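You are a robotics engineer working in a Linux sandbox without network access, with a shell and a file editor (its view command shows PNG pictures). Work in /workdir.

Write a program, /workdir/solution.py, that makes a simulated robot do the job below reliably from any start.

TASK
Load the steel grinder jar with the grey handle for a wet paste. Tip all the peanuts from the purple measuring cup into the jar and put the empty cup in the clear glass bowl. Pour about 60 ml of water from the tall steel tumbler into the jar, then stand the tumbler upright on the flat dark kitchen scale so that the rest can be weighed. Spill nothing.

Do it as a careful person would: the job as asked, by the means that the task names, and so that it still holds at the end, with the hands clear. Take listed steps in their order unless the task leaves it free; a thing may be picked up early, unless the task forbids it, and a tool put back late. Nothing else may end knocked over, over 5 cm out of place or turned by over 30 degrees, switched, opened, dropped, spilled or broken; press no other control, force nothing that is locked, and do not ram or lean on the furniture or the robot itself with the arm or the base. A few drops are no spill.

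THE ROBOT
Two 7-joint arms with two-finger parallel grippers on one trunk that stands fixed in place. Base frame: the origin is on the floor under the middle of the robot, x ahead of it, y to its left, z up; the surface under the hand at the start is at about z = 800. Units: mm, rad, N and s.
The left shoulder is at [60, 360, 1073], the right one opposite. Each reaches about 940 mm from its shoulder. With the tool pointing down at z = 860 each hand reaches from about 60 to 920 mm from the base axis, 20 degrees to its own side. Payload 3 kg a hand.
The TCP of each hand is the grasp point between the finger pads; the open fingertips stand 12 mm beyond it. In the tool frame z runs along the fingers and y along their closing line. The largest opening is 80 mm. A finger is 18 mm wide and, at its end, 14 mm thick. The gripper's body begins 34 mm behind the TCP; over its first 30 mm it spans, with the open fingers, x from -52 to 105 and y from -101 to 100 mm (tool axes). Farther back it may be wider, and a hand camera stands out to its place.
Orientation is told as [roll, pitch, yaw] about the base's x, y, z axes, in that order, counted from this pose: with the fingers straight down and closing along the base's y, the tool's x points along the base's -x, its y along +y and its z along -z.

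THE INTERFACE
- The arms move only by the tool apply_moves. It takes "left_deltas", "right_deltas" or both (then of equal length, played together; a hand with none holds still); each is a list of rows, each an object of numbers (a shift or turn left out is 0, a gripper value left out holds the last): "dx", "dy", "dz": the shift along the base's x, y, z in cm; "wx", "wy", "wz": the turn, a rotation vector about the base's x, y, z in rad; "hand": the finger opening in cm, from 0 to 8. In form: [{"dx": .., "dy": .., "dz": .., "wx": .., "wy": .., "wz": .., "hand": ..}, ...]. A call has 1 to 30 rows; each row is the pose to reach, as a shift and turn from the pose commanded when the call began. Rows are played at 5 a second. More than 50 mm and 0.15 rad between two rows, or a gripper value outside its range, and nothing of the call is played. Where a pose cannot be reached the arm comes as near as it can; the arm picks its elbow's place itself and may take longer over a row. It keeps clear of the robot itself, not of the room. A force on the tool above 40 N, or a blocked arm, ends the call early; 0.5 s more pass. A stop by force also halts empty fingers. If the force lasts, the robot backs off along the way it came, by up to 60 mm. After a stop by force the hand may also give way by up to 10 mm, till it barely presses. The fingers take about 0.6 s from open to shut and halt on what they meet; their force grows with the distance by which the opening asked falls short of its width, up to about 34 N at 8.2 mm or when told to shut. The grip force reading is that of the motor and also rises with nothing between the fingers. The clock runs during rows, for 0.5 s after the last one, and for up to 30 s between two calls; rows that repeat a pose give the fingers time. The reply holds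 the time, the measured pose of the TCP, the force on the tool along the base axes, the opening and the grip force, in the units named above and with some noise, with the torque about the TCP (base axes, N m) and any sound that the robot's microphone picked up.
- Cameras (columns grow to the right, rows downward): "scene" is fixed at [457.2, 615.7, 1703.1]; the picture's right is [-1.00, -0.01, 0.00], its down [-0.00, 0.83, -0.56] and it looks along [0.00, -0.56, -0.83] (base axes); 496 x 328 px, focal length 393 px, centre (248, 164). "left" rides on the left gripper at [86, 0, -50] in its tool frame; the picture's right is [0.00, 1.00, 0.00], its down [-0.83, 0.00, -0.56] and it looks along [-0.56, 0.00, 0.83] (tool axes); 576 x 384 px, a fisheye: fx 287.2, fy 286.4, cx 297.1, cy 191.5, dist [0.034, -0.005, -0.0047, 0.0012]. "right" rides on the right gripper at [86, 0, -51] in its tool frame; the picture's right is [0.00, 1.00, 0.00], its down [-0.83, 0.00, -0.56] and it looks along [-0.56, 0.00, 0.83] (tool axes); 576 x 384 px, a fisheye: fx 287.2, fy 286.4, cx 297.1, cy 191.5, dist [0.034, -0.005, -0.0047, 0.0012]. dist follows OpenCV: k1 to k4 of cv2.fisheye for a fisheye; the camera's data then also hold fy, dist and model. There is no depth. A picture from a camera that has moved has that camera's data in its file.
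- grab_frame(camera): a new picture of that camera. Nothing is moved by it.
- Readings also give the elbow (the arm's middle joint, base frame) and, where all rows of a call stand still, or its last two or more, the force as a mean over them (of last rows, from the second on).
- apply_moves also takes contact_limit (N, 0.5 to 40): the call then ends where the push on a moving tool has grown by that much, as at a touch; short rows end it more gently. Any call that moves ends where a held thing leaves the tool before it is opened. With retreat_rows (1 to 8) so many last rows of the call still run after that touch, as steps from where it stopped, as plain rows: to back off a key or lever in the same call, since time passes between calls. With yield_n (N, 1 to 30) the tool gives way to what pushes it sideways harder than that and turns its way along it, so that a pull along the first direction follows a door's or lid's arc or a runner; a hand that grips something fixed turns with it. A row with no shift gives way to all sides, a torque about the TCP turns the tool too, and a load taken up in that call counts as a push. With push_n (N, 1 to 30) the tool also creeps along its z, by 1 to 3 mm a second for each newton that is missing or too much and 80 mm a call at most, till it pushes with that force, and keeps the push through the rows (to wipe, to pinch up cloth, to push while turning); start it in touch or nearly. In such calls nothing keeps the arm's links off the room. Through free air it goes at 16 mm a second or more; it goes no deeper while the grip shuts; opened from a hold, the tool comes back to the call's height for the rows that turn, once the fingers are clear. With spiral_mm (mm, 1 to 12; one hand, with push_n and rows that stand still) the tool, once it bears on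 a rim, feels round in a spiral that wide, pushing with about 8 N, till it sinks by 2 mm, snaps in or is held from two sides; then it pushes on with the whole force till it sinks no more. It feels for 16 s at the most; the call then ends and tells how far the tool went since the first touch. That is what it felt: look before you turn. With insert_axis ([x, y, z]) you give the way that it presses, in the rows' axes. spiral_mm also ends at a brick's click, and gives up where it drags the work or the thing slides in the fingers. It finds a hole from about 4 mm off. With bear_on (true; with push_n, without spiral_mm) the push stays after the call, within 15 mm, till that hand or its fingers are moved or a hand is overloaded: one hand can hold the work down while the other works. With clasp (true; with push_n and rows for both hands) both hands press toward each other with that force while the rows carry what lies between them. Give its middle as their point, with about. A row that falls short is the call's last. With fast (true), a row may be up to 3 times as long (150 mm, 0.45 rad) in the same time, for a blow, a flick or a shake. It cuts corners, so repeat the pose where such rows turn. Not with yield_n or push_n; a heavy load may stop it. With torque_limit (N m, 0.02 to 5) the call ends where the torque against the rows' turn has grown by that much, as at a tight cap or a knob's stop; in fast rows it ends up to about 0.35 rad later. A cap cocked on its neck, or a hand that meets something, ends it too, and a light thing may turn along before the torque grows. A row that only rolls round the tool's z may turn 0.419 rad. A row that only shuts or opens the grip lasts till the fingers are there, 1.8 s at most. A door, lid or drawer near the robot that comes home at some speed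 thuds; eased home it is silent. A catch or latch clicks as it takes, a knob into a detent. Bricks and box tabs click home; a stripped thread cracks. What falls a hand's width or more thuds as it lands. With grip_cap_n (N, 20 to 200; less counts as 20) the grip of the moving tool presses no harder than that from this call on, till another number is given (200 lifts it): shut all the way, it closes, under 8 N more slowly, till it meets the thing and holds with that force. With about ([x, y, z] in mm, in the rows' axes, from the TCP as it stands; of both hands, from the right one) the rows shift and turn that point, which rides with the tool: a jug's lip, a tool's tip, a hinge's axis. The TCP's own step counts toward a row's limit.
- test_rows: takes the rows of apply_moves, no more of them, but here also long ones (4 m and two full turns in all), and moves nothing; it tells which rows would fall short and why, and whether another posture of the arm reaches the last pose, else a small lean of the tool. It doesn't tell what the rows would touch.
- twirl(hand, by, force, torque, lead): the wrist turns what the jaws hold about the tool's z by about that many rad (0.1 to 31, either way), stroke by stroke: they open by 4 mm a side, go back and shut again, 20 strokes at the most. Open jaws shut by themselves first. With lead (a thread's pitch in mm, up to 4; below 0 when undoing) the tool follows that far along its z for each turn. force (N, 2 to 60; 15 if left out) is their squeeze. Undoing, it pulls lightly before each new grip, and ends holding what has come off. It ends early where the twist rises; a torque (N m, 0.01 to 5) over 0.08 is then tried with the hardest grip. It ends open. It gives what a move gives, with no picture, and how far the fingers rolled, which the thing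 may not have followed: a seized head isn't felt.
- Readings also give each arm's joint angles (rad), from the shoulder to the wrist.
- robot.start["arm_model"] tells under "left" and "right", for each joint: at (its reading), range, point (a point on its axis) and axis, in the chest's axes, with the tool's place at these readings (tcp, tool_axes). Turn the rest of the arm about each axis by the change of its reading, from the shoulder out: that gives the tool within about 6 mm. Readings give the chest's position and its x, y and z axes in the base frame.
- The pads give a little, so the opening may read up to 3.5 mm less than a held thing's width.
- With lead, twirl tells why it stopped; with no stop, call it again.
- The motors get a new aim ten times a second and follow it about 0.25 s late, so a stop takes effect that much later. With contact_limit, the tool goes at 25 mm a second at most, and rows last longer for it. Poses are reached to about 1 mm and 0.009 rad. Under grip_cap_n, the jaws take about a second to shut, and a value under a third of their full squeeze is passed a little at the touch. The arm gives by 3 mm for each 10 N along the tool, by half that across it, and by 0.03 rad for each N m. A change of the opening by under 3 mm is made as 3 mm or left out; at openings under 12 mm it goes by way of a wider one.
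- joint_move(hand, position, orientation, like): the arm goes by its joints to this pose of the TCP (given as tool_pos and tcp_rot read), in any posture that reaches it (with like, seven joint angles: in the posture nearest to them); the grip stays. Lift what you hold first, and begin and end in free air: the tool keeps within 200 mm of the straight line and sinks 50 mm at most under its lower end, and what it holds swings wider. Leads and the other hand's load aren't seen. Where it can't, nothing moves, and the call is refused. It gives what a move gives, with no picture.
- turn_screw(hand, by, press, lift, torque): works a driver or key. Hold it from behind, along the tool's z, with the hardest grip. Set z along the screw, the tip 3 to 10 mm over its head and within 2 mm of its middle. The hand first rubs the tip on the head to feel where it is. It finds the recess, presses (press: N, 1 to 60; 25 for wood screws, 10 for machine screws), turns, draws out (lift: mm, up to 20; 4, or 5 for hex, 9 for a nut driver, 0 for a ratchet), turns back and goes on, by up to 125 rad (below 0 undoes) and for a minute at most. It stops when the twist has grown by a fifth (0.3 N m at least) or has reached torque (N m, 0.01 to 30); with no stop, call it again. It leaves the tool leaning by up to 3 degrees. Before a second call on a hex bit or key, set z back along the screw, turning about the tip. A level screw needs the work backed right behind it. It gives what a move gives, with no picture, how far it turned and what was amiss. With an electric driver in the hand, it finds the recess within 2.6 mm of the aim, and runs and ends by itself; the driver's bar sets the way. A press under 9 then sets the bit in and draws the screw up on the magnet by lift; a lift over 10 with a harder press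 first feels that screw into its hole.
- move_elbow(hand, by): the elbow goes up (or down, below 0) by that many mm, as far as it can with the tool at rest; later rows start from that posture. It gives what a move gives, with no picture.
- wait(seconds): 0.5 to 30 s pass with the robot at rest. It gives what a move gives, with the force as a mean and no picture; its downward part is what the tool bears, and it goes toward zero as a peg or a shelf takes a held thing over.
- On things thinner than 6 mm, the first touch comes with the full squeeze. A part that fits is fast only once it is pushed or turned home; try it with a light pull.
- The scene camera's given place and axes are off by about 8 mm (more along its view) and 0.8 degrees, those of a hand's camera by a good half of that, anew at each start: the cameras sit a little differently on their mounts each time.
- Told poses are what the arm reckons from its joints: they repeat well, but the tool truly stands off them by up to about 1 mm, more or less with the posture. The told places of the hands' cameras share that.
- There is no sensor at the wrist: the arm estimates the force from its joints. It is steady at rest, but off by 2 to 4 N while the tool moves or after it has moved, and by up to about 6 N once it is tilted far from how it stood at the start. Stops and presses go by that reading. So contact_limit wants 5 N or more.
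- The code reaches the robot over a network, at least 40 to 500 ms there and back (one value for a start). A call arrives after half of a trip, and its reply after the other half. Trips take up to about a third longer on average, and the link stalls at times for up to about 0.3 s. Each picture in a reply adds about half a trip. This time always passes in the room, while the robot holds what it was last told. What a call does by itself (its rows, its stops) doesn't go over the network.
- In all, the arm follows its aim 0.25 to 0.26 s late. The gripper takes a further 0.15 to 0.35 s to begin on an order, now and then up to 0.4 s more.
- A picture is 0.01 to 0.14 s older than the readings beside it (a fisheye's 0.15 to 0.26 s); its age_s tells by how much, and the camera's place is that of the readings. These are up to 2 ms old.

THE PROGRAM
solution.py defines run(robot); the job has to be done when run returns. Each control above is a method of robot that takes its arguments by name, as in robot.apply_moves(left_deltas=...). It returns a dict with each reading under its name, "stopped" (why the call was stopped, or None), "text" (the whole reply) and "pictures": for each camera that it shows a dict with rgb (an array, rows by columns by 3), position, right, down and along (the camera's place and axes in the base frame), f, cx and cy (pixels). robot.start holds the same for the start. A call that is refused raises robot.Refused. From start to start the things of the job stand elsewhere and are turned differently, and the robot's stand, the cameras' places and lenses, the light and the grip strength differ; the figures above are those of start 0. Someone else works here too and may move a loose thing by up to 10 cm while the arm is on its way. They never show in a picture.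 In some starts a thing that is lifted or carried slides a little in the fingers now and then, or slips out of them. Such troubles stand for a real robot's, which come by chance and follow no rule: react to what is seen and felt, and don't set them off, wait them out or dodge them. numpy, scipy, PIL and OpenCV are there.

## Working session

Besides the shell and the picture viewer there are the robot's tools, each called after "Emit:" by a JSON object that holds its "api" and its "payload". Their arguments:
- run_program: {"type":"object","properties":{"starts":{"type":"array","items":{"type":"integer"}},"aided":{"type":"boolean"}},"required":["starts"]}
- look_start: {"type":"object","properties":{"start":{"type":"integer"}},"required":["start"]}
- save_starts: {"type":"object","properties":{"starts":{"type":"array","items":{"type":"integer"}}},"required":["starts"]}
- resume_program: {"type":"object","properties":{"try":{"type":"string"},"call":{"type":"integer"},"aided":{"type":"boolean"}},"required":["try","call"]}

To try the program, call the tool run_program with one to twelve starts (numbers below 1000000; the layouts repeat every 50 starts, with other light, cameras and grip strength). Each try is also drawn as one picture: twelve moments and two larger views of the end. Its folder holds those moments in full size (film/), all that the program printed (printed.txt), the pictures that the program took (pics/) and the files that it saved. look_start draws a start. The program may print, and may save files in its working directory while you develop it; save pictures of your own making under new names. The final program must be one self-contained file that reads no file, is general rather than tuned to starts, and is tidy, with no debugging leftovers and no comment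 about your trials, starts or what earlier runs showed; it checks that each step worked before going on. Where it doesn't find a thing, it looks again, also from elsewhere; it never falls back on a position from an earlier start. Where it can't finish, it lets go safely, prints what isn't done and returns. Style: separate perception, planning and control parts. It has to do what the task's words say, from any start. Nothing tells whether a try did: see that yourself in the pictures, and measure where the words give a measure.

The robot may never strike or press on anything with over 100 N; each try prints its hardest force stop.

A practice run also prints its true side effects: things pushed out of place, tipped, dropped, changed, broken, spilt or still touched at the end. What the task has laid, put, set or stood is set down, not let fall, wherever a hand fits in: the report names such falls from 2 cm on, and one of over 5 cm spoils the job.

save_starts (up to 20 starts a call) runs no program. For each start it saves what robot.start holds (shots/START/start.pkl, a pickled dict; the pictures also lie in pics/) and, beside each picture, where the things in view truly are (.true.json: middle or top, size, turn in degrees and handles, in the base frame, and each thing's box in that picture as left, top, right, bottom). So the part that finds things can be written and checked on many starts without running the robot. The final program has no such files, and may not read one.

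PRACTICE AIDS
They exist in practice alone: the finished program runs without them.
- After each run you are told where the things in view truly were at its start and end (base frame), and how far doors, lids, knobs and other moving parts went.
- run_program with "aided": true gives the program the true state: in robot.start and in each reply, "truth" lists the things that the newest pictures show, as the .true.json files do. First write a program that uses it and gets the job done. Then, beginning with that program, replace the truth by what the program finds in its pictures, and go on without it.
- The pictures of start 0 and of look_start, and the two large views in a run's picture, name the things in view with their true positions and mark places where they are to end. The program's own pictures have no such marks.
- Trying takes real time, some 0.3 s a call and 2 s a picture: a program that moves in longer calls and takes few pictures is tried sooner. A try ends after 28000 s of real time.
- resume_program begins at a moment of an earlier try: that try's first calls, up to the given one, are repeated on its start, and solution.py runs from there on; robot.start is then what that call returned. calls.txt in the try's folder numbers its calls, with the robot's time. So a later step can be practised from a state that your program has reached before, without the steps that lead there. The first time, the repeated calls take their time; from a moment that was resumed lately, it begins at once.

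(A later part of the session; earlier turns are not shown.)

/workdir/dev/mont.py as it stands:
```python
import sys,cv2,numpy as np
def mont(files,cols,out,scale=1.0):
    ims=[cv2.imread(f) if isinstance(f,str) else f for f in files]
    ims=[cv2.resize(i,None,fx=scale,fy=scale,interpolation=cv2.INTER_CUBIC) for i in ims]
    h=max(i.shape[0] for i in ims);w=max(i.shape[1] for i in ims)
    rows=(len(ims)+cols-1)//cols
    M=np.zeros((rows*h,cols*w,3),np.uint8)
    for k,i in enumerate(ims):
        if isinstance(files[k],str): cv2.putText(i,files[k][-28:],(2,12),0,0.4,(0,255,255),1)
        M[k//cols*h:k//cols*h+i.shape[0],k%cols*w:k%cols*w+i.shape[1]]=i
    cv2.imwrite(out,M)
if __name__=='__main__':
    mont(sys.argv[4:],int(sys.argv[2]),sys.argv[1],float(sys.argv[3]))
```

```bash
cd /workdir && cat src/c_planning.py
```

```text
# ======================================================================================
# Planning
# ======================================================================================

CARRY_HEIGHT = TABLE + 140.0  # of a vessel's foot: above everything that it passes over
JUMP_HEIGHT = TABLE + 310.0  # the least height of the tool for moves by the joints
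DISH_TOP = TABLE + 60.0  # the arm stays over dishes that take no part in the job,
APPLIANCE_TOP = TABLE + 195.0  # and over the appliances at the back of the counter
GOAL = {"cup": "bowl", "tumbler": "scale"}
# For each tilt in degrees, the lip's place beyond the jar's middle and over its rim. Peanuts are
# let out low so that nothing jumps; water runs back under the lip, so that reaches far in.
LIP_PATH = {
    "cup": [(0, -8, 49), (45, -8, 25), (70, -6, 0), (85, -6, -8), (108, -6, -8), (116, -5, -3)],
    "tumbler": [(0, 0, 109), (20, 0, 103), (40, 0, 84), (50, 0, 61), (60, 0, 44), (70, 0, 31), (80, 0, 20)]}
FULL_TILT = {name: path[-1][0] * DEG for name, path in LIP_PATH.items()}
SWING_TILT = {"cup": 50 * DEG, "tumbler": 35 * DEG}
LAG = 14.0  # the water that is still about to flow when a pour is cut off
REGRASP_COST = 3.0
STRETCHED = 0.47  # elbow angle of the straight arm


class Chain:
    """Kinematics of one arm, for many postures at once."""

    def __init__(self, model, chest):
        self.reference = np.array(model["at"])
        self.low, self.high = np.array(model["range"]).T
        self.points = apply(chest, np.array(model["point"]))
        axes = np.array(model["axis"]) @ chest[:3, :3].T
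        self.axes = axes / np.linalg.norm(axes, axis=1, keepdims=True)
        self.skew = np.array([np.cross(np.eye(3), axis) for axis in self.axes])
        tool_turn = Rotation.from_matrix(np.array(model["tool_axes"]).T).as_rotvec()
        self.tool = chest @ twist(np.r_[model["tcp"], tool_turn])
        self.shoulder = self.points[0]
        self.side = np.sign(self.shoulder[1])
        self.rest_pose = shift(270, 670 * self.side, TABLE + 420) @ turn_z(np.pi + 0.95 * self.side) @ leaning(0)
        self.rest = self.solve(self.rest_pose[None])[0][0]

    def forward(self, q):
        """Tool poses, and points on and directions of the joint axes."""
        angle = (q - self.reference)[..., None, None]
        turns = np.eye(3) + np.sin(angle) * self.skew + (1 - np.cos(angle)) * (self.skew @ self.skew)
        links = np.tile(np.eye(4), (len(q), 7, 1, 1))
        links[..., :3, :3] = turns
        links[..., :3, 3] = self.points - np.einsum("njab,jb->nja", turns, self.points)
        for j in range(1, 7):
            links[:, j] = links[:, j - 1] @ links[:, j]
        points = np.einsum("njab,jb->nja", links[..., :3, :3], self.points) + links[..., :3, 3]
        axes = np.einsum("njab,jb->nja", links[..., :3, :3], self.axes)
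        return links[:, 6] @ self.tool, points, axes

    def step(self, q, goals):
        """The least change of the joints toward the goals, as the robot itself makes it."""
        tool, points, axes = self.forward(q)
        turn = Rotation.from_matrix(goals[:, :3, :3] @ tool[:, :3, :3].transpose(0, 2, 1)).as_rotvec()
        error = np.hstack([(goals[:, :3, 3] - tool[:, :3, 3]) / 1000, turn])
        columns = np.concatenate([np.cross(axes, tool[:, None, :3, 3] - points) / 1000, axes], 2)
        normal = columns.transpose(0, 2, 1) @ columns + 5e-5 * np.eye(6)
        change = (columns @ np.linalg.solve(normal, error[..., None]))[..., 0]
        change /= np.maximum(1, np.abs(change).max(1, keepdims=True) / 0.5)
        return q + change, np.linalg.norm(error * [1000, 1000, 1000, 200, 200, 200], axis=1)

    def wrist_turn(self, poses):
        """About where the last joint stands when the tool has the heading of these poses."""
        reach = poses[..., :2, 3] - self.shoulder[:2]
        turn = self.side * (heading(poses) - np.arctan2(reach[..., 1], reach[..., 0]))
        middle = (self.low[6] + self.high[6]) / 2
        return middle + wrap(turn - middle)

    def solve(self, goals, swing=0.0):
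        """Postures with the elbow up, and swung aside, that reach the goals, and their misses."""
        reach = goals[:, :2, 3] - self.shoulder[:2]
        q = np.tile([0.0, 0.3, 0.0, 1.9, 0.0, 1.0, 0.0], (len(goals), 1))
        q[:, 0] = -self.side * np.arctan2(reach[:, 1], reach[:, 0]) - swing
        q[:, 2] = swing
        q[:, 6] = self.wrist_turn(goals)
        for _ in range(16):
            q, miss = self.step(np.clip(q, self.low, self.high), goals)
        return q, miss

    def aloft(self, pose):
        """A tool pose raised to where the hand can swing freely, and drawn in if it is far out."""
        rise = max(JUMP_HEIGHT - pose[2, 3], 0)
        out = pose[:2, 3] - self.shoulder[:2]
        reach = np.linalg.norm(out)
        return shift(*(-out / reach * np.clip(reach - 600, 0, rise / 2)), rise) @ pose

    def spheres(self, q):
        """Centres and radii of spheres that cover the wrist, the forearm and the elbow."""
        tool, points, axes = self.forward(q)
        tcp, along = tool[:, :3, 3], tool[:, :3, 2]
        elbow, wrist, across = points[:, 3], points[:, 5], axes[:, 5]
        centres = [tcp - 135 * along, tcp - 185 * along, tcp - 235 * along, wrist,
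                   wrist + 70 * across, wrist - 70 * across,
                   0.7 * wrist + 0.3 * elbow, 0.35 * wrist + 0.65 * elbow, elbow]
        return np.stack(centres, 1), np.array([50.0, 52, 52, 62, 52, 52, 75, 70, 95])


def shortfall(value, least, ample):
    """A cost that is 0 from `ample` on, rises to 1 at `least`, and is infinite below that."""
    return np.where(value < least, np.inf, np.clip((ample - value) / (ample - least), 0, 1) ** 2)


def cylinder_gap(points, centre, radius, top):
    out = np.linalg.norm(points[..., :2] - centre, axis=-1) - radius
    up = points[..., 2] - top
    return np.hypot(np.maximum(out, 0), np.maximum(up, 0)) + np.minimum(np.maximum(out, up), 0)


def surface_points(things, without):
    return np.vstack([apply(pose, SURFACE[name]) for name, pose in things.items()
                      if name not in without])


def least_gap(poses, points, gap_of, within):
    """For each pose the least gap between the points and a shape that rides on the pose."""
    flat = poses.reshape(-1, 4, 4)
    near = np.linalg.norm(points - flat[:, None, :3, 3], axis=-1) < within
    gaps = np.full(near.shape, 60.0)
    gaps[near] = gap_of(apply(np.linalg.inv(flat), points)[near].T.astype(np.float32))
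    return gaps.min(1).reshape(poses.shape[:-2])


def hand_bottom(tools, opening):
    return apply(tools, box_corners(hand_boxes(opening)))[..., 2].min(-1)


def hand_gap(tools, opening, points):
    boxes = hand_boxes(opening).astype(np.float32)

    def gap_of(local):
        return np.sqrt(np.min([((local - np.clip(local, low, high)) ** 2).sum(0)
                               for low, high in boxes[..., None]], 0))

    return np.minimum(least_gap(tools, points, gap_of, 190), 2 * (hand_bottom(tools, opening) - TABLE) - 10)


def vessel_gap(name, poses, points):
    radius, height = RIM[name]

    def gap_of(local):
        wall = np.interp(local[2], (0, height), (FOOT[name], radius))
        out = np.maximum(np.hypot(local[0], local[1]) - wall, 0)
        return np.hypot(out, local[2] - np.clip(local[2], 0, height))

    return least_gap(poses, points, gap_of, height + 70)


def raised(poses, height=CARRY_HEIGHT):
    """A vessel upright at a height, over where these poses have it."""
    return shift(poses[..., 0, 3], poses[..., 1, 3], height) @ turn_z(heading(poses))


def straight(starts, ends, count):
    """Poses from start to end (the start left out) that keep the end's orientation."""
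    share = np.linspace(0, 1, count + 1)[1:, None]
    path = np.repeat(ends[..., None, :, :], count, -3)
    path[..., :3, 3] += (1 - share) * (starts - ends)[..., None, :3, 3]
    return path


def timed_rows(poses, step, turn):
    """The rows of as many calls as a path needs; each call starts and ends gently."""
    spans = [max(np.linalg.norm(move) / step, np.linalg.norm(angle) / turn, 1e-6)
             for move, angle in map(difference, poses, poses[1:])]
    marks = np.r_[0, np.cumsum(spans)]
    calls = int(np.ceil(marks[-1] / 27))
    count = int(np.ceil(marks[-1] / calls)) + 2
    speed = np.minimum(np.minimum(np.arange(1, count + 1), np.arange(count, 0, -1)), 3)
    for call in range(calls):
        places = np.interp((call + np.cumsum(speed) / speed.sum()) * marks[-1] / calls, marks, range(len(poses)))
        firsts = np.minimum(places.astype(int), len(spans) - 1)
        yield [blend(poses[k], poses[k + 1], place - k) for k, place in zip(firsts, places)]


def survey_poses(side, ahead, aside):
    """Tool poses that show one half of the table from different sides and heights."""
    return [shift(x + ahead, side * (y + aside), TABLE + z) @ turn_z(side * yaw * DEG) @ leaning(lean * DEG)
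            for x, y, z, yaw, lean in [(650, 170, 320, 250, 28), (520, 270, 340, 180, 24), (520, 130, 170, 95, 34)]]


def differ(name, a, b, by):
    """Whether two poses of a thing lie more than so many mm apart, in any way that matters."""
    marks = np.array({"cup": [(28, 0, 35), (-50, 0, 31)], "tumbler": [(0, 0, 0), (0, 0, 94)],
                      "jar": [(0, 0, 0), (60, 0, 0)]}.get(name, [(0, 0, 0)]), float)
    return np.linalg.norm(apply(a, marks) - apply(b, marks), axis=1).max() > by


def righting(name, vessel):
    """Poses that turn a vessel upright about the lowest point of its rim, and raise it."""
    turn = Rotation.align_vectors([0, 0, 1], vessel[:3, 2])[0].as_rotvec()
    rim = apply(vessel, ring(*RIM[name], 72))
    lip = rim[rim[:, 2].argmin()]
    path = np.array([shift(*lip) @ twist(np.r_[0, 0, 0, share * turn]) @ shift(*-lip) @ vessel
                     for share in np.linspace(0, 1, 9)])
    lowest = apply(path, np.vstack([ring(*RIM[name], 24), ring(RIM[name][0], 0, 24)]))[..., 2].min(1)
    return [*(shift(z=np.maximum(CARRY_HEIGHT - 20 - lowest, 0)) @ path), raised(path[-1])]


def tilt_that_keeps(volume):
    tilts = np.arange(88, 4, -1) * DEG
    return np.interp(volume, [water_kept(tilt) for tilt in tilts], tilts)


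def water_stroke(start, end):
    """The tilts, row by row, of one pour that is cut off before the stream thins to a dribble."""
    count = int(np.clip((end - start) / (1.2 * DEG), 4, 21))
    return np.r_[np.linspace(start, end, count + 1)[1:], [end] * 4, end - np.array([3, 8, 13, 17, 19]) * DEG]


def pour_poses(name, jar, way, tilts):
    """Poses of a vessel that is tilted with its lip over the jar.

    A way holds the direction of the pour, the place of the lip on the rim, the angle by which
    the vessel swings round the jar before anything flows, and extra height.
    """
    radius, height = RIM[name]
    direction, lip, swing, extra = np.moveaxis(np.asarray(way, float), -1, 0)[..., None]
    direction = direction - swing * np.clip(1 - tilts / SWING_TILT[name], 0, 1)
    marks, ahead, over_rim = np.transpose(LIP_PATH[name])
    ahead, over_rim = np.interp(tilts / DEG, marks, ahead), np.interp(tilts / DEG, marks, over_rim)
    return (shift(jar[0, 3], jar[1, 3], TABLE + RIM["jar"][1] + 2 + over_rim + extra)
            @ turn_z(direction) @ shift(ahead) @ turn_y(tilts) @ shift(-radius, 0, -height) @ turn_z(-lip))


@dataclass(eq=False)
class Grip:
    pose: np.ndarray  # of the tool, in the vessel's frame
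    width: float  # of the vessel between the pads
    cost: float = 0.0
    pours: bool = True  # the others only serve to turn the vessel on the table


@dataclass
class Options:
    """Alternatives for one step: the vessel's path from carrying height on, and a cost."""
    paths: np.ndarray
    costs: np.ndarray
    ways: np.ndarray

    def best(self, count=None, costs=None):
        costs = self.costs if costs is None else costs
        keep = np.argsort(costs)[:np.isfinite(costs).sum()][:count]
        return Options(self.paths[keep], self.costs[keep], self.ways[keep])


@dataclass
class Route:
    """How a held vessel is brought to a step, and the step itself."""
    cost: float
    transit: np.ndarray
    path: np.ndarray
    way: np.ndarray
    posture: np.ndarray  # at the end of the transit


@dataclass
class Pick:
    cost: float
    side: str
    vessel: np.ndarray
    grip: Grip
    posture: np.ndarray  # with the hand at carrying height over the vessel


def cup_grip(lean, yaw, pours):
    """The cup is taken by its body: its thin handle pivots between the pads and works loose."""
    pose = shift(z=33 if pours else 30) @ turn_z(yaw * DEG) @ leaning(lean * DEG)
    return Grip(pose, 57.0, abs(np.sin(yaw * DEG)), pours)


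GRIPS = {
    "cup": [cup_grip(lean, yaw, True) for lean, yaw in product((36, 28), (0, -20, 20))]
    + [cup_grip(lean, yaw, False) for lean, yaw in product((18, 0), (0, -25, 25, 180, 155, 205))],
    "tumbler": [Grip(shift(z=81) @ leaning(34 * DEG), 70.0)]}


def pour_options(name, grip, things):
    lips = np.arange(-40, 41, 20) * DEG
    between_fingers = np.cos(lips - heading(grip.pose @ leaning(0))) > np.cos(45 * DEG)
    ways = lattice(np.arange(0, 360, 15) * DEG, lips[between_fingers], np.array([0, -100, 100]) * DEG, [0])
    tilts = np.linspace(0, FULL_TILT[name], 13)
    points = surface_points(things, [name, "scale"])
    costs = np.full(len(ways), np.inf)
    for extra in range(0, 41, 8):
        todo = np.flatnonzero(costs > extra / 8)
        trial = ways[todo] * [1, 1, 1, 0] + [0, 0, 0, extra]
        poses = pour_poses(name, things["jar"], trial, tilts)
        tools = poses @ grip.pose
        cost = (extra / 8 + shortfall(vessel_gap(name, poses, points).min(1), 5.5, 7.5)
                + shortfall(hand_gap(tools, grip.width, points).min(1), 5, 10)
                + shortfall(hand_bottom(tools, grip.width).min(1) - TABLE, 26, 30))
        better = cost < costs[todo]
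        costs[todo[better]], ways[todo[better]] = cost[better], trial[better]
    costs += (ways[:, 1] / {"cup": 40 * DEG, "tumbler": 20 * DEG}[name]) ** 2
    costs += np.abs(ways[:, 2]) * {"cup": 0.2, "tumbler": 1.0}[name]
    poses = pour_poses(name, things["jar"], ways, tilts)
    return Options(np.concatenate([raised(poses[:, :1]), poses], 1), costs, ways).best()


def set_down_options(grip, ends, costs, points):
    """Options that lower a vessel straight down to one of the given poses, clear of the points."""
    tops = raised(ends)
    above = shift(z=CARRY_HEIGHT - ends[:, 2, 3]) @ ends
    halfway = np.array([blend(top, end, 0.5) for top, end in zip(tops, above)]).reshape(-1, 4, 4)
    paths = np.concatenate([np.stack([tops, halfway, above], 1), straight(above, ends, 5)], 1)
    gaps = hand_gap(paths[:, -3:] @ grip.pose, OPEN, points).min(1)
    return Options(paths, costs + 1.5 * shortfall(gaps, 4, 16), ends).best()


def goal_options(name, grip, things):
    """The tumbler stands on the pan, the cup on the bowl's floor.

    The hand is wider than the bowl; rolled a little and off the middle, one end of it dips in.
    """
    yaws = np.arange(0, 360, 15) * DEG
    if name == "tumbler":
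        ends = things["scale"] @ shift(PAN_OFFSET, 0, SCALE_HEIGHT) @ turn_z(yaws)
        costs = np.zeros(len(ends))
    else:
        yaw, side, lean = lattice(yaws, (-1, 1), (0, 12, 24)).T
        lowest = np.interp(lean, (0, 12, 24), (45, 50, 60))
        tools = (things["bowl"] @ turn_z(yaw) @ shift(lean, 25 * side, lowest)
                 @ turn_x(10 * DEG * side) @ leaning(lean * DEG))
        ends = tools @ np.linalg.inv(grip.pose)
        over_floor = apply(ends, ring(FOOT["cup"], 0, 24))[..., 2].min(1) - TABLE - BOWL_FLOOR
        ends[:, 2, 3] -= np.minimum(over_floor, 0)
        costs = (np.maximum(over_floor, 0) / 10) ** 2 + 4 * (1 - ends[:, 2, 2])
    return set_down_options(grip, ends, costs, surface_points(things, [name, GOAL[name]]))


def at_goal(name, things):
    return np.linalg.norm((things[name] - things[GOAL[name]])[:2, 3]) < 60


def table_places(name, things):
    """Poses, turned any way, that are clear of the other things at the vessel's own place."""
    yaws = turn_z(np.arange(0, 360, 20) * DEG)
    places = np.concatenate([things[name] @ shift(-back) @ yaws @ shift(ahead)
                             for back, ahead in ((0, 0), (34, 34), (50, 0))])
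    own = apply(places, SURFACE[name])
    others = surface_points(things, [name])
    gaps = np.linalg.norm(own[:, :, None, :2] - others[:, :2], axis=-1).min((1, 2))
    toward_edge = places[:, 0, 3] < min(things[name][0, 3] - 1, TABLE_FRONT)
    return places[(gaps > 15) & ~toward_edge]


class Planner:
    """Weighs whole motions by playing them on the arm model, among things that stand still."""

    def __init__(self, chains, things):
        self.chains, self.things = chains, dict(things)
        self.resting = {side: chain.spheres(chain.rest[None]) for side, chain in chains.items()}
        self.options = cache(lambda step, name, grip: step(name, grip, self.things))
        self.shortlist = cache(self.shortlist)

    def arm_gap(self, side, q):
        """The least gap between the arm's links and the room or the rest of the robot."""
        centres, radii = self.chains[side].spheres(q)
        from_jar = centres[..., :2] - self.things["jar"][:2, 3]
        outside = np.stack([35 - from_jar[..., 0], 180 - np.abs(from_jar[..., 1]),
                            centres[..., 2] - APPLIANCE_TOP])
        gaps = np.minimum(centres[..., 2] - DISH_TOP, np.linalg.norm(np.maximum(outside, 0), axis=0))
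        for name, pose in self.things.items():
            for x, radius, height in FOOTPRINT[name]:
                middle = pose[:2, 3] + x * pose[:2, 0]
                gaps = np.minimum(gaps, cylinder_gap(centres, middle, radius, TABLE + height))
        for other, chain in self.chains.items():
            column = cylinder_gap(centres, chain.shoulder[:2], 110, chain.shoulder[2] + 60)
            gaps[:, :6] = np.minimum(gaps, column)[:, :6]
            if other != side:
                others, sizes = self.resting[other]
                apart = np.linalg.norm(centres[:, :, None] - others[:, None], axis=-1) - sizes - 45
                gaps = np.minimum(gaps, apart.min(2))
        return (gaps - radii).min(1)

    def play(self, side, q, tools, slack=1.0):
        """Follow a tool path from each posture; gives the last postures and the costs."""
        chain = self.chains[side]
        q = np.array(np.broadcast_to(q, (len(tools), 7)))
        worst, travel = np.zeros(len(q)), np.zeros(len(q))
        for goals in tools.swapaxes(0, 1):
            live = np.flatnonzero(np.isfinite(worst))
            if not len(live):
                break
            new = q[live]
            for _ in range(3):
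                new, miss = chain.step(new, goals[live])
            jump = np.abs(new - q[live])
            margin = np.minimum(new - chain.low, chain.high - new).min(1)
            cost = (shortfall(-miss, -3, -2) + shortfall(-jump[:, :6].max(1), -0.6, -0.25)
                    + 2 * shortfall(margin, 0.02 + 0.08 * slack, 0.35)
                    + 2 * shortfall(new[:, 3] - STRETCHED, 0.1 + 0.2 * slack, 0.75)
                    + 2 * shortfall(self.arm_gap(side, new), 8 * slack, 50))
            worst[live] = np.maximum(worst[live], cost)
            travel[live] += np.linalg.norm(jump, axis=1)
            q[live] = new
        return q, worst + 0.1 * travel

    def fresh_starts(self, side, tools):
        """The best posture from which to follow each tool path, and the cost of doing so."""
        swings = np.repeat([0.0, 0.6, -0.6], len(tools))
        paths = np.concatenate([tools] * 3)
        postures, miss = self.chains[side].solve(paths[:, 0], swings)
        costs = np.where(miss < 1, 0.2 * np.abs(swings), np.inf)
        costs[miss < 1] += self.play(side, postures[miss < 1], paths[miss < 1], 0.5)[1]
        best = costs.reshape(3, -1).argmin(0) * len(tools) + np.arange(len(tools))
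        return postures[best], costs[best]

    def shortlist(self, side, step, name, grip):
        """The options of a step that suit an arm best, and what the best costs at the least."""
        options = self.options(step, name, grip)
        if not len(options.costs):
            return options, np.inf
        costs = options.costs + self.fresh_starts(side, options.paths @ grip.pose)[1]
        return options.best(30, costs), costs.min()

    def transits(self, side, q, start, ends, grip, detour):
        """Upright carries; with a detour the vessel is turned at an easy distance from the shoulder."""
        chain = self.chains[side]
        here, there = start[:2, 3] - chain.shoulder[:2], ends[:, :2, 3] - chain.shoulder[:2]
        sweep = wrap(np.arctan2(there[:, 1], there[:, 0]) - np.arctan2(here[1], here[0]))
        expected = sweep + chain.side * (chain.wrist_turn(ends @ grip.pose) - q[6])
        turn = expected + wrap(heading(ends) - heading(start) - expected)
        share = np.linspace(0, 1, 21)[1:]
        middle = (here + there) / 2
        if detour:
            middle *= 540 / np.linalg.norm(middle, axis=1, keepdims=True)
        knots = (0, 0.25, 0.75, 1) if detour else (0, 0.5, 0.5, 1)
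        weights = [np.interp(share, knots, w)[:, None] for w in ((1, 0, 0, 0), (0, 1, 1, 0), (0, 0, 0, 1))]
        place = (chain.shoulder[:2] + weights[0] * here + weights[1] * middle[:, None]
                 + weights[2] * there[:, None])
        turned = np.interp(share, knots, (0, 0.05, 0.95, 1)) if detour else share
        return (shift(place[..., 0], place[..., 1], CARRY_HEIGHT)
                @ turn_z(heading(start) + turn[:, None] * turned))

    def route(self, side, q, start, grip, options, slack=1.0):
        """The best route to one of the options for a vessel at carrying height, if there is one."""
        if not len(options.costs):
            return None
        transits = np.concatenate([self.transits(side, q, start, options.paths[:, 0], grip, detour)
                                   for detour in (False, True)])
        which = np.tile(np.arange(len(options.costs)), 2)
        postures, costs = self.play(side, q, transits @ grip.pose, slack)
        costs += options.costs[which] + np.repeat([0, 0.2], len(options.costs))
        live = np.isfinite(costs)
        costs[live] += self.play(side, postures[live], options.paths[which[live], 1:] @ grip.pose, slack)[1]
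        k = costs.argmin()
        if not np.isfinite(costs[k]):
            return None
        return Route(costs[k], transits[k], options.paths[which[k]], options.ways[which[k]], postures[k])

    def picks(self, name, places, grips):
        """The feasible ways to pick a vessel up from any of these places."""
        if name == "tumbler":
            places = (places[:, None] @ turn_z(np.arange(0, 360, 15) * DEG)).reshape(-1, 4, 4)
        descents = np.concatenate([raised(places)[:, None], straight(raised(places), places, 5)], 1)
        points = surface_points(self.things, [name])
        found = []
        for grip in grips:
            tools = descents @ grip.pose
            costs = grip.cost + 3 * shortfall(hand_gap(tools[:, 2:], OPEN, points).min(1), 4, 20)
            clear = np.flatnonzero(np.isfinite(costs))
            for side in self.chains if len(clear) else ():
                found += [Pick(costs[k] + cost, side, places[k], grip, posture)
                          for k, posture, cost in zip(clear, *self.fresh_starts(side, tools[clear]))
                          if np.isfinite(cost)]
        return sorted(found, key=lambda pick: pick.cost)

    def useful_picks(self, name, places, steps, count):
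        """Picks after which the first of the steps can be done, priced with all the steps."""
        def price(pick, costs):
            return pick.cost + costs[0] + sum(min(cost, REGRASP_COST + 2) for cost in costs[1:])

        def estimate(pick):
            return price(pick, [self.shortlist(pick.side, step, name, pick.grip)[1] for step in steps])

        def rehearsed(pick):
            q, start, costs = pick.posture, raised(pick.vessel), []
            for step in steps:
                options = self.shortlist(pick.side, step, name, pick.grip)[0]
                route = self.route(pick.side, q, start, pick.grip, options)
                costs.append(route.cost if route else np.inf)
                if not route:
                    break
                q, start = route.posture, route.path[0]
            return replace(pick, cost=price(pick, costs))

        grips = [grip for grip in GRIPS[name] if grip.pours]
        picks = map(rehearsed, sorted(self.picks(name, places, grips), key=estimate)[:4 * count])
        feasible = islice((pick for pick in picks if np.isfinite(pick.cost)), count)
        return sorted(feasible, key=lambda pick: pick.cost)

    def regrasp_places(self, name, steps):
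        """Places on the table from which the steps can be done, and what they then cost."""
        picks = self.useful_picks(name, table_places(name, self.things), steps, 16)
        return (np.reshape([pick.vessel for pick in picks], (-1, 4, 4)),
                np.array([pick.cost for pick in picks]))

    def best_pick(self, name, steps):
        """How to take a vessel for the steps that are left, and whether only to turn it first."""
        place = self.things[name][None]
        choices = [(pick.cost, pick, False) for pick in self.useful_picks(name, place, steps, 6)]
        if name == "cup" and (not choices or choices[0][0] > REGRASP_COST + 3):
            places = self.regrasp_places(name, steps)
            for pick in self.picks(name, place, GRIPS[name])[:8]:
                options = set_down_options(pick.grip, *places, surface_points(self.things, [name]))
                route = self.route(pick.side, pick.posture, raised(pick.vessel), pick.grip, options)
                if route:
                    choices.append((REGRASP_COST + pick.cost + route.cost, pick, True))
        return min(choices, key=lambda choice: choice[0], default=(np.inf, None, False))[1:]

    def viewpoints(self, side, q, tool):
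        """Tool poses above and around this one that the arm can reach with the tool as it is turned."""
        level = shift(*tool[:3, 3]) @ turn_z(heading(tool))
        offsets = [(60, 0, 110), (150, 0, 70), (0, 120, 70), (0, -120, 70), (-100, 0, 70), (0, 0, 60)]
        poses = level @ shift(*np.transpose(offsets)) @ np.linalg.inv(level) @ tool
        return poses[np.isfinite(self.play(side, q, straight(tool, poses, 6), 0.0)[1])]
```

```bash
cd /workdir && cat src/d_control.py; cat dev/x_debug.py
```

```text
# ======================================================================================
# Control
# ======================================================================================

# Paces, in mm and rad a row
BRISK, STEADY, LIFT, SLOW, CREEP = (42, 0.13), (24, 0.1), (15, 0.08), (9, 0.05), (2, 0.02)
TASKS = {"cup": ["tipping the peanuts into the jar", "putting the cup in the bowl"],
         "tumbler": ["pouring the water into the jar", "standing the tumbler on the scale"]}


class Setback(Exception):
    """A step did not go as planned; the job goes on from what is then seen and felt."""


class Missing(Setback):
    """A thing has to be sought on the whole table."""


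class Failure(Exception):
    """The job cannot be finished."""


class Arm:
    """One arm with its gripper, its camera and its latest readings."""

    def __init__(self, robot, side, chain):
        self.robot, self.side, self.chain = robot, side, chain
        self.mount = np.zeros(6)
        self.read(robot.start)
        self.aim = self.pose

    def read(self, reply):
        turn = Rotation.from_euler("xyz", reply[f"{self.side}_tcp_rot"]).as_rotvec()
        self.pose = twist(np.r_[reply[f"{self.side}_tool_pos"], turn]) @ TOOL_DOWN
        self.joints = np.array(reply[f"{self.side}_joint angles"])
        self.width = reply[f"{self.side}_width"]

    def play(self, poses, opening=None, **limits):
        """Play one call; tells whether it ran to its end."""
        rows = []
        for pose in poses:
            move, turn = difference(self.aim, pose)
            rows.append(dict(zip(("dx", "dy", "dz", "wx", "wy", "wz"), np.r_[move / 10, turn].tolist())))
            if opening is not None:
                rows[-1]["hand"] = float(opening) / 10
        reply = self.robot.apply_moves(**{f"{self.side}_deltas": rows}, **limits)
        self.read(reply)
        move, turn = difference(self.pose, poses[-1])
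        arrived = np.linalg.norm(move) < 6 and np.linalg.norm(turn) < 0.05
        self.aim = poses[-1] if arrived and not reply["stopped"] else self.pose
        if not arrived and not reply["stopped"]:
            raise Setback(f"the {self.side} arm fell short of its aim")
        return not reply["stopped"]

    def move(self, poses, pace, opening=None):
        for rows in timed_rows([self.aim, *poses], *pace):
            if not self.play(rows, opening):
                raise Setback(f"the {self.side} arm was stopped")

    def feel(self, pose, pace, limit):
        """Move toward a pose until something is touched; tells whether that happened."""
        return not all(self.play(rows, contact_limit=limit) for rows in timed_rows([self.aim, pose], *pace))

    def set_opening(self, opening):
        self.play([self.aim] * 2, opening)

    def rise(self, height, pace):
        if self.aim[2, 3] < height - 1:
            self.move([shift(z=height - self.aim[2, 3]) @ self.aim], pace)

    def take_posture(self, posture):
        """Bring the empty hand to a posture, by way of a height at which it can swing freely."""
        goal = self.chain.forward(posture[None])[0][0]
        high = self.chain.aloft(goal)
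        for pose in straight(goal, high, 12):
            posture = self.chain.step(posture[None], pose[None])[0][0]
        if np.abs(posture - self.joints).max() > 0.02:
            self.rise(CARRY_HEIGHT, STEADY)
            if self.aim[2, 3] < JUMP_HEIGHT - 5:
                self.move([self.chain.aloft(self.aim)], BRISK)
            orientation = Rotation.from_matrix((high @ TOOL_DOWN)[:3, :3]).as_euler("xyz")
            self.read(self.robot.joint_move(hand=self.side, position=high[:3, 3].tolist(),
                                            orientation=orientation.tolist(), like=posture.tolist()))
            self.aim = self.pose
            if distance(self.pose, high) > 10:
                raise Setback(f"the {self.side} arm did not reach its posture")
        if distance(self.aim, goal) > 5 or self.width < OPEN - 4:
            self.move([goal], BRISK, OPEN)

    def look(self):
        self.read(self.robot.wait(seconds=0.7))
        picture = self.robot.grab_frame(camera=self.side)["pictures"][self.side]
        return View(picture, self.pose, self.width, self.mount)


class Job:
    """The steps of the job, with what is known of the things and of the vessel in the hand."""

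    def __init__(self, robot):
        chest = shift(*robot.start["chest position"])
        chest[:3, :3] = np.transpose(robot.start["chest axes"])
        self.chains = {side: Chain(robot.start["arm_model"][side], chest) for side in ("right", "left")}
        self.arms = {side: Arm(robot, side, chain) for side, chain in self.chains.items()}
        self.arm = self.arms["left"]  # the one at work; the other rests aside
        self.calibrated = set()
        self.things = {}
        self.steps = {name: [pour_options, goal_options] for name in ("cup", "tumbler")}
        self.name = "cup"  # the vessel whose turn it is
        self.grip = None
        self.first_volume = None

    @property
    def vessel(self):
        return self.arm.aim @ np.linalg.inv(self.grip.pose)

    def carry(self, poses, pace):
        self.arm.move(list(np.array(poses) @ self.grip.pose), pace)

    def change_to(self, side):
        if self.arm.side != side:
            self.arm.take_posture(self.arm.chain.rest)
            self.arm = self.arms[side]

    # ---- looking

    def survey(self):
        """Look over the table with both empty hands, from other places if something is missing."""
        wanted = [name for name in SURFACE if self.steps.get(name) != []]
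        views, found = [], {}
        for offset in ((0, 0), (30, -110), (-70, 110)):
            for side, arm in self.arms.items():
                self.change_to(side)
                first, *others = survey_poses(arm.chain.side, *offset)
                arm.take_posture(arm.chain.solve(first[None])[0][0])
                own = [arm.look()]
                for pose in others:
                    arm.move([pose], BRISK)
                    own.append(arm.look())
                mount = arm.mount if side in self.calibrated else calibrate(own, arm.mount)
                if mount is not None:
                    arm.mount = mount
                    self.calibrated.add(side)
                    views += own
            if len(self.calibrated) == len(self.arms):
                found.update({name: locate(name, views) for name in wanted if found.get(name) is None})
                if all(pose is not None for pose in found.values()):
                    self.things = found
                    return
        raise Failure("did not find the " + ", ".join(name for name in wanted if found.get(name) is None))

    def beside_vessel(self, view):
        return view.without(self.name, self.vessel) if self.grip else view

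    def seek(self, name):
        """Look for a thing from several places around the hand; tells whether it was found."""
        home, views, pose = self.arm.aim, [], None
        for viewpoint in Planner(self.chains, self.things).viewpoints(self.arm.side, self.arm.joints, home):
            self.arm.move([viewpoint], STEADY)
            views.append(self.beside_vessel(self.arm.look()))
            self.arm.move([home], STEADY)
            pose = locate(name, views, self.things[name])
            if pose is not None:
                self.things[name] = pose
                break
        return pose is not None

    def take_stock(self, target):
        """From carrying height, see whether the things and the held vessel are still as planned."""
        view = self.arm.look()
        before = dict(self.things)
        slid = self.grip and self.check_hold(view)
        view = self.beside_vessel(view)
        for name in before:
            if self.grip and name == self.name:
                continue
            pose, gone = confirm(name, view, before[name])
            if name == target and pose is not None:
                self.things[name] = pose
            elif (gone or name == target) and not self.seek(name) and name == target:
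                raise Missing(f"the {name} is not where it was")
        changed = [name for name in before if differ(name, before[name], self.things[name], 14)]
        if changed or slid:
            raise Setback(f"the {changed[0]} has been moved" if changed else f"the {self.name} has slid")

    def check_hold(self, view):
        """Take note of how the vessel sits in the fingers; tells whether it has slid far."""
        if not self.holding():
            raise Setback("the fingers are empty")
        if not self.grip.pours:
            return False
        expected = view.tool @ np.linalg.inv(self.grip.pose)
        pose = held_pose(self.name, view, expected)
        if pose is None:
            raise Setback(f"the {self.name} does not show in the fingers")
        if differ(self.name, expected, pose, 4):
            self.grip = replace(self.grip, pose=np.linalg.inv(pose) @ view.tool)
        return differ(self.name, expected, pose, 8)

    def holding(self):
        return self.grip is not None and self.arm.width > self.grip.width - 12

    # ---- picking up and setting down

    def pick_up(self):
        name = self.name
        pick, only_to_turn = Planner(self.chains, self.things).best_pick(name, self.steps[name])
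        if pick is None:
            raise Failure(f"found no safe way to handle the {name}")
        self.change_to(pick.side)
        arm, grip = self.arm, pick.grip
        arm.take_posture(pick.posture)
        self.take_stock(name)

        def grasp():
            place = self.things[name]
            return standing(*place[:2, 3], heading(place if name == "cup" else pick.vessel)) @ grip.pose

        def aim_anew():
            pose = confirm(name, arm.look().with_fingers(), self.things[name])[0]
            if pose is None:
                raise Setback(f"the {name} is no longer under the hand")
            self.things[name] = pose

        arm.move([shift(z=58) @ grasp()], STEADY)
        aim_anew()
        arm.move([shift(z=42) @ grasp()], SLOW)
        if arm.feel(grasp(), (5, 0.02), 9):
            raise Setback(f"the hand met something on its way down to the {name}")
        arm.set_opening(0)
        if abs(arm.width - grip.width) > 6:
            arm.set_opening(OPEN)
            raise Setback(f"the fingers did not close on the {name}")
        self.grip = replace(grip, pours=not only_to_turn)
        self.carry([raised(self.vessel)], LIFT)

    def set_down(self, path, beyond=5.0):
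        """Lower the vessel along a path, and so far beyond it, until it touches, and let go."""
        end = path[-1]
        self.carry([*path[:3], shift(z=45) @ end], STEADY)
        if self.check_hold(self.arm.look()):
            raise Setback(f"the {self.name} has slid")
        self.carry([shift(z=12) @ end], SLOW)
        for _ in range(3):
            self.arm.feel(shift(z=-beyond) @ end @ self.grip.pose, CREEP, 5)
            if self.vessel[2, 3] < end[2, 3] + 5:
                break
        self.things[self.name] = standing(*end[:2, 3], heading(end))
        self.let_go()

    def let_go(self):
        self.arm.set_opening(min(self.grip.width + 13, OPEN))
        self.grip = None
        self.arm.rise(self.arm.aim[2, 3] + 100, LIFT)

    def put_back(self, planner):
        """Stand the vessel on the table again, turned so that it can be taken in a better way."""
        own = self.things[self.name] @ turn_z(np.arange(0, 360, 15 if self.name == "tumbler" else 360) * DEG)
        places, costs = planner.regrasp_places(self.name, self.steps[self.name])
        options = set_down_options(self.grip, np.concatenate([places, own]), np.r_[costs, np.full(len(own), 50.0)],
                                   surface_points(self.things, [self.name]))
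        route = planner.route(self.arm.side, self.arm.joints, self.vessel, self.grip, options, 0.3)
        if route is None:
            raise Failure(f"found no place to stand the {self.name}")
        self.carry(route.transit, STEADY)
        self.take_stock(None)
        self.set_down(route.path)

    def put_away(self, route):
        goal = GOAL[self.name]
        planned = self.things[goal]
        self.take_stock(goal)
        path = shift(*difference(planned, self.things[goal])[0]) @ route.path
        self.set_down(path, 5.0 if goal == "scale" else 0.0)
        for _ in range(3):
            view = self.arm.look()
            if cup_shows_in(view, self.things[goal]) if goal == "bowl" else tumbler_shows_at(view, path[-1]):
                return
            self.arm.rise(self.arm.aim[2, 3] + 25, LIFT)
        raise Missing(f"the {self.name} does not show in its place")

    # ---- pouring

    def tilt(self, way, start, end, pace):
        tilts = np.linspace(start, end, 2 + int(abs(end - start) / (4 * DEG)))
        self.carry(pour_poses(self.name, self.things["jar"], way, tilts), pace)

    def check_before_flow(self):
        view = self.arm.look()
        if self.check_hold(view):
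            raise Setback(f"the {self.name} has slid")
        if confirm("jar", self.beside_vessel(view), self.things["jar"])[1]:
            raise Setback("the jar is no longer under the lip")

    def pour_peanuts(self, way):
        safe, full = SWING_TILT["cup"], FULL_TILT["cup"]
        self.tilt(way, 0, safe, LIFT)
        self.check_before_flow()
        self.tilt(way, safe, full, (8, 2.8 * DEG))
        for _ in range(3):
            if not peanuts_show(self.arm.look(), self.vessel):
                break
            self.carry(pour_poses("cup", self.things["jar"], way, full - np.tile([14, 0], 3) * DEG), BRISK)
        self.tilt(way, full, 0, STEADY)
        view = self.arm.look()
        self.check_hold(view)
        if peanuts_show(view, self.vessel):
            raise Setback("there are still peanuts in the cup")

    def water_left(self):
        for _ in range(3):
            view = self.arm.look()
            measured = measure_water(view, self.vessel)
            if measured:
                self.grip = replace(self.grip, pose=np.linalg.inv(measured[0]) @ view.tool)
                return measured[1]
            self.arm.rise(self.arm.aim[2, 3] + 12, SLOW)
        raise Setback("the water's level does not show")

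    def pour_water(self, way):
        """Tilt to where the tumbler holds just what is to stay in it, measure, and top up."""
        volume = self.water_left()
        if self.first_volume is None:
            self.first_volume = volume
        rest = max(self.first_volume - DOSE, water_kept(FULL_TILT["tumbler"]) + 1)
        end = min(tilt_that_keeps(rest - LAG), FULL_TILT["tumbler"])
        for _ in range(4):
            if volume < rest + 6:
                break
            safe = max(tilt_that_keeps(volume) - 7 * DEG, 0)
            self.tilt(way, 0, safe, (12, 4 * DEG))
            self.check_before_flow()
            stroke = water_stroke(safe, end)
            if not self.arm.play(pour_poses("tumbler", self.things["jar"], way, stroke) @ self.grip.pose):
                raise Setback("the pour was stopped")
            self.tilt(way, stroke[-1], 0, (12, 4 * DEG))
            volume = self.water_left()
            end = min(end + tilt_that_keeps(rest) - tilt_that_keeps(volume), FULL_TILT["tumbler"])
        print(f"Poured {self.first_volume - volume:.0f} ml of water.")
        if self.first_volume - volume < DOSE - 10:
            raise Failure("too little water came out")

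    # ---- the whole job

    def advance(self):
        """Do the next thing that the vessel needs."""
        steps = self.steps[self.name]
        if not self.things:
            return self.survey()
        if not self.grip and steps == [goal_options] and at_goal(self.name, self.things):
            del self.things[self.name]
            return steps.pop(0)
        if not self.grip:
            return self.pick_up()
        planner = Planner(self.chains, self.things)
        route = self.grip.pours and planner.route(self.arm.side, self.arm.joints, self.vessel, self.grip,
                                                  steps[0](self.name, self.grip, self.things), 0.3)
        if not route:
            return self.put_back(planner)
        self.carry(route.transit, STEADY)
        if steps[0] is goal_options:
            return self.put_away(route)
        self.take_stock("jar")
        (self.pour_peanuts if self.name == "cup" else self.pour_water)(route.way)
        steps.pop(0)
        return self.carry([raised(self.vessel)], STEADY)

    def recover(self, start_afresh):
        """Come back to carrying height, with the vessel upright if it is still held."""
        if self.holding():
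            self.carry(righting(self.name, self.vessel), LIFT)
            if start_afresh:
                self.grip = replace(self.grip, pours=False)
                self.put_back(Planner(self.chains, self.things))
        elif self.grip:
            print(f"The {self.name} has slipped out of the fingers.")
            self.things[self.name] = standing(*self.vessel[:2, 3], heading(self.vessel))
            above, self.grip = raised(self.vessel) @ self.grip.pose, None
            self.arm.move([above], LIFT)
            self.arm.set_opening(OPEN)
            start_afresh = not self.seek(self.name)
        else:
            self.arm.rise(CARRY_HEIGHT + 40, LIFT)
        if start_afresh:
            self.things = {}

    def work(self):
        setback, in_a_row = None, 0
        for _ in range(50):
            if not self.steps["cup"]:
                self.name = "tumbler"
            if not self.steps[self.name]:
                return
            try:
                if setback:
                    self.recover(isinstance(setback, Missing) or in_a_row % 4 == 0)
                self.advance()
                setback, in_a_row = None, 0
            except (Setback, self.arm.robot.Refused) as error:
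                print(f"Trying anew: {error}.")
                setback, in_a_row = error, in_a_row + 1
        raise Failure("too many setbacks")

    def finish(self):
        """Stand down whatever is still held, and take the hand clear."""
        if self.holding():
            try:
                self.carry(righting(self.name, self.vessel), LIFT)
                self.put_back(Planner(self.chains, self.things))
            except (Setback, Failure):
                if self.grip:
                    place = standing(*self.things[self.name][:2, 3], heading(self.vessel))
                    self.carry([raised(place)], STEADY)
                    self.arm.feel(shift(z=-10) @ place @ self.grip.pose, (5, 0.02), 6)
                    self.let_go()
        self.arm.take_posture(self.arm.chain.rest)


def run(robot):
    job = Job(robot)
    try:
        job.work()
    except Failure as error:
        print(f"Stopping: {error}.")
    finally:
        try:
            job.finish()
        except (Setback, robot.Refused) as error:
            print(f"Could not take the hand clear: {error}.")
    undone = [task for name, tasks in TASKS.items() for task in tasks[len(tasks) - len(job.steps[name]):]]
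    print("Not done: " + "; ".join(undone) + "." if undone else "The job is done.")


# ---------------------------------------------------------------- practice-only recording
import pickle,sys,time,traceback
np.set_printoptions(precision=2,suppress=True,linewidth=220)
REC=[];TR={};LOG=open('log.txt','w');NOW=[0]
def log(*a): print('%6.1f'%NOW[0],*a,file=LOG,flush=True)
def fmt(x):
    if isinstance(x,np.ndarray) and x.shape==(4,4): return '<%.1f %.1f %.1f yaw %.1f tilt %.1f>'%(*x[:3,3],heading(x)/DEG,np.arccos(np.clip(x[2,2],-1,1))/DEG*(1 if x[2,0]<=0 else -1))
    if isinstance(x,(tuple,list)): return '('+', '.join(map(fmt,x))+')'
    if isinstance(x,(float,np.floating)): return '%.2f'%x
    if isinstance(x,Grip): return 'Grip L%.0f lean%.0f'%(-x.pose[0,3],np.arccos(-x.pose[2,2])/DEG)
    if isinstance(x,Pick): return 'Pick %s %.1f %s %s %s'%(x.side,x.cost,fmt(x.vessel),fmt(x.grip),x.posture)
    if isinstance(x,Route): return 'Route %.1f %s %s'%(x.cost,fmt(x.way if x.way.ndim==2 else x.way/[DEG,DEG,DEG,1]),x.posture)
    return str(x)
def traced(f,n):
    def g(*a,**k):
        top=sys._getframe(1).f_code.co_name not in('rehearsed','best_pick','measure_water')
        if top: DBG.clear()
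        r=f(*a,**k)
        if top: log(n,[x for x in a if isinstance(x,str)],fmt(r),fmt(DBG),'rel '+fmt(np.linalg.inv(a[2])@r) if n=='held_pose' and r is not None else '')
        return r
    return g
for n in('locate','confirm','held_pose','measure_water','peanuts_show','cup_shows_in','calibrate'): globals()[n]=traced(globals()[n],n)
for n in('best_pick','route'): setattr(Planner,n,traced(getattr(Planner,n),n))
class Spy:
    def __init__(s,r): s.r=r;s.start=r.start;s.Refused=r.Refused
    def __getattr__(s,n):
        def call(**k):
            rep=getattr(s.r,n)(**k);NOW[0]=rep.get('time_s',NOW[0])
            f=sys._getframe(1);a=f.f_locals.get('self');names=[]
            while f and f.f_code.co_name not in('work','advance','run'): names.append(f.f_code.co_name);f=f.f_back
            if n=='grab_frame':
                TR.update({t['name']:t for t in rep.get('truth',[])})
                REC.append(dict(tag='s' if names[1]=='survey' else names[1],side=a.side,picture=rep['pictures'][a.side],tool=a.pose,width=a.width,truth=dict(TR),mount=a.mount,things=dict(JOB[0].things),grip=JOB[0].grip and JOB[0].grip.pose,name=JOB[0].name))
                log('PIC',len(REC)-1,names[1:],*[(t['centre'],t['yaw'],t['tilt']) for t in rep.get('truth',[]) if JOB[0].name in t['name'].split()])
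            elif n!='wait':
                d=a.side
                log(' ','<'.join(x for x in names if x not in('play','move','carry','<genexpr>')),d[0],rep[d+'_tool_pos'],'w',rep[d+'_width'],'F',rep[d+'_contact_force'],'q',np.array(rep[d+'_joint angles']),rep['stopped'] or '',*[l[:300] for l in rep['text'].split('\n') if 'reach' in l or 'sound' in l or 'heard' in l])
            return rep
        return call
JOB=[];_init=Job.__init__
def init(s,r): _init(s,r);JOB.append(s)
Job.__init__=init
_run=run
def run(robot):
    t0=time.time()
    try: _run(Spy(robot))
    finally:
        pickle.dump(REC,open('rec.pkl','wb'));log('real',time.time()-t0)
INS=[]
def inspect(job,raw,scale=False):
    job.change_to('left');a=job.arm
    P=[shift(650,y,TABLE+300)@turn_z(-90*DEG)@leaning(34*DEG) for y in (270,30,-170)]
    a.take_posture(a.chain.solve(P[0][None])[0][0])
    if scale: P.append(shift(*(job.things['scale'][:2,3]-[75,0]),TABLE+200)@turn_z(-90*DEG)@leaning(34*DEG))
    for p in P:
        a.move([p],BRISK);raw.wait(seconds=0.7);INS.append(raw.grab_frame(camera='left')['pictures']['left']['rgb'])
    pickle.dump(INS,open('ins.pkl','wb'))
_survey=Job.survey
def survey(self):
    _survey(self)
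    if not INS: inspect(self,self.arm.robot.r)
Job.survey=survey
_finish=Job.finish
def finish(self):
    _finish(self)
    try: inspect(self,self.arm.robot.r,True);self.arm.take_posture(self.arm.chain.rest)
    except Exception as e: log('inspect failed',e)
Job.finish=finish
```

```bash
cd /workdir && cat dev/sp.py; cat dev/recm.py; cat dev/lg.sh; cat dev/tp.py; ls runs | tail -12; ls runs/019_start0; cat runs/019_start0/printed.txt
```

```text
"before/after difference: crops of every new speck, and the scale's display"
import sys,pickle,cv2,glob,numpy as np,re
from scipy import ndimage
rows=[]
for d in sorted(sum((glob.glob(f'/workdir/runs/{a}*') for a in sys.argv[1:]),[])):
    try: I=[np.asarray(x,np.uint8)[...,::-1].copy() for x in pickle.load(open(d+'/ins.pkl','rb'))]
    except Exception as e: print(d,e);continue
    if len(I)<6: print(d,'incomplete');continue
    crops=[]
    for k in range(3):
        a,b=[cv2.GaussianBlur(cv2.cvtColor(x,cv2.COLOR_BGR2GRAY).astype(np.float32),(0,0),1.0) for x in (I[k],I[k+3])]
        W=np.eye(2,3,dtype=np.float32)
        try: cv2.findTransformECC(b[:230,60:520],a[:230,60:520],W,cv2.MOTION_TRANSLATION)
        except Exception: pass
        fl=cv2.calcOpticalFlowFarneback(b,a,None,.5,2,61,3,5,1.1,0)
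        fl=np.stack([cv2.resize(ndimage.median_filter(fl[::8,::8,i],15),a.shape[::-1]) for i in (0,1)],-1)
        mp=(np.stack(np.meshgrid(np.arange(576),np.arange(384)),-1)+fl).astype(np.float32)
        a=cv2.remap(a,mp,None,cv2.INTER_LINEAR,borderMode=cv2.BORDER_REPLICATE)
        df=np.log(b+20)-np.log(a+20);df-=cv2.resize(ndimage.median_filter(df[::4,::4],15),a.shape[::-1])
        lab,n=ndimage.label(ndimage.binary_dilation(np.abs(df)>.11,iterations=3))
        for j,sl in enumerate(ndimage.find_objects(lab)):
            m=lab[sl]==j+1;size=(np.abs(df[sl])*m>.11).sum();pk=(df[sl]*m).max();ng=-(df[sl]*m).min()
            if max(m.shape)>36 or size<4 or pk<.14 or ng>max(.8*pk,.12): continue
            y,x=[(s.start+s.stop)//2 for s in sl]
            cr=lambda im:cv2.resize(cv2.getRectSubPix(im,(28,28),(x,y)),(56,56),interpolation=cv2.INTER_CUBIC)
            crops.append((pk*size,np.vstack([cr(I[k]),cr(I[k+3])]),(k,x,y,int(size))))
    crops.sort(key=lambda c:-c[0])
    row=np.zeros((116,1100,3),np.uint8)
    if len(I)>6: row[:112,:150]=cv2.resize(I[6][130:250,217:377],(150,112),interpolation=cv2.INTER_CUBIC)
    for i,c in enumerate(crops[:15]): row[:112,160+i*60:216+i*60]=c[1]
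    cv2.putText(row,d.split('/')[-1],(2,12),0,.45,(0,255,255),1)
    rows.append(row);L=open(d+'/log.txt').read()
    print(d.split('/')[-1],[re.sub(r'\s+',' ',x) for x in re.findall(r"route \['.*Route \S+ \[([^\]]*)\]",L)],re.findall(r'measure_water.*?>, ([\d.]+)',L),[c[2] for c in crops[:5]])
cv2.imwrite('/tmp/m1.png',np.vstack(rows))
import sys;sys.path.insert(0,'/workdir/dev')
import pickle,cv2,numpy as np
from mont import mont
I=[]
for a in sys.argv[3:]:
    d,_,sel=a.partition(':');R=pickle.load(open('/workdir/runs/'+d+'/rec.pkl','rb'))
    for i in (eval('np.r_[%s]'%sel.replace('~',':')) if sel else range(len(R))):
        r=R[i];im=np.ascontiguousarray(r['picture']['rgb'][...,::-1]);cv2.putText(im,'%d %s'%(i,r['tag']),(60,25),0,.7,(0,255,255),2);I.append(im)
mont(I,int(sys.argv[1]),'/tmp/m1.png',float(sys.argv[2]))
grep -v -E "confirm|take_posture|survey" /workdir/runs/$1/log.txt | sed -E 's/ q \[[^]]*\]//' | cut -c1-${2:-170}
from lib import *
C=mkchains()
def desc(pk):
    g=pk.grip.pose;return '%s lean%.0f yaw%.0f c%.1f'%(pk.side[0],np.arccos(-g[2,2])/DEG,heading(g@leaning(0))/DEG,pk.cost)
def sim(T):
    T=dict(T);out=[]
    for name in ('cup','tumbler'):
        steps=[pour_options,goal_options]
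        for att in range(4):
            P=Planner(C,T);pk,turn=P.best_pick(name,steps)
            if pk is None: out.append('NOPICK');break
            out.append('| '+desc(pk));q=pk.posture;st=raised(pk.vessel)
            while steps and not turn:
                r=P.route(pk.side,q,st,pk.grip,P.options(steps[0],name,pk.grip),0.3)
                if not r: break
                out.append(('pour%s'%(r.way/[DEG,DEG,DEG,1]).round().astype(int).tolist() if steps[0] is pour_options else 'goal')+'%.1f'%r.cost);q=r.posture;st=r.path[0];steps=steps[1:]
            if not steps: break
            r=P.route(pk.side,q,st,pk.grip,set_down_options(pk.grip,*P.regrasp_places(name,steps),surface_points(T,[name])),0.3)
            if not r: out.append('NOTABLE');break
            T[name]=r.way;out.append('table%.1f'%r.cost)
        else: out.append('LOOP')
        if name=='cup': T['cup']=T['bowl']
    return ' '.join(out)
def randlay(rng):
    L=[layout(s) for s in range(20)]
    while True:
        base=L[rng.integers(20)]['scale'];T={'scale':base}
        for n in ('jar','bowl','tumbler','cup'):
            l=L[rng.integers(20)];p=l[n][:2,3]-l['scale'][:2,3]+base[:2,3]+rng.uniform(-20,20,2)
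            T[n]=standing(*p,rng.uniform(0,6.28))
        if rng.random()<.5:
            n=rng.choice(['jar','bowl','tumbler','cup']);a=rng.uniform(0,6.28);T[n]=shift(*(rng.uniform(40,100)*np.array([np.cos(a),np.sin(a)])))@T[n]
        if min(T[n][0,3]-r for n,r in(('cup',30),('tumbler',36),('bowl',60)))<base[0,3]-140: continue
        ok=all(np.linalg.norm(apply(T[a],SURFACE[a])[:,None,:2]-apply(T[b],SURFACE[b])[None,:,:2],axis=-1).min()>25 and distance(T[a],T[b])>90 for a,b in combinations(T,2))
        if ok: return T
if __name__=='__main__':
  for s in range(int(sys.argv[1]),int(sys.argv[2])):
    T=layout(s) if s<20 else randlay(np.random.default_rng(s));t0=time.time()
    print(s,sim(T),'%.0fs'%(time.time()-t0),flush=True)
016_start4
016_start6
017_start4
018_start4
019_start0
019_start1
019_start14
019_start16
019_start18
019_start4
019_start5
019_start7
calls.txt
film
film.png
ins.pkl
log.txt
pics
printed.txt
rec.pkl
solution.py
Poured 61 ml of water.
The job is done.
```

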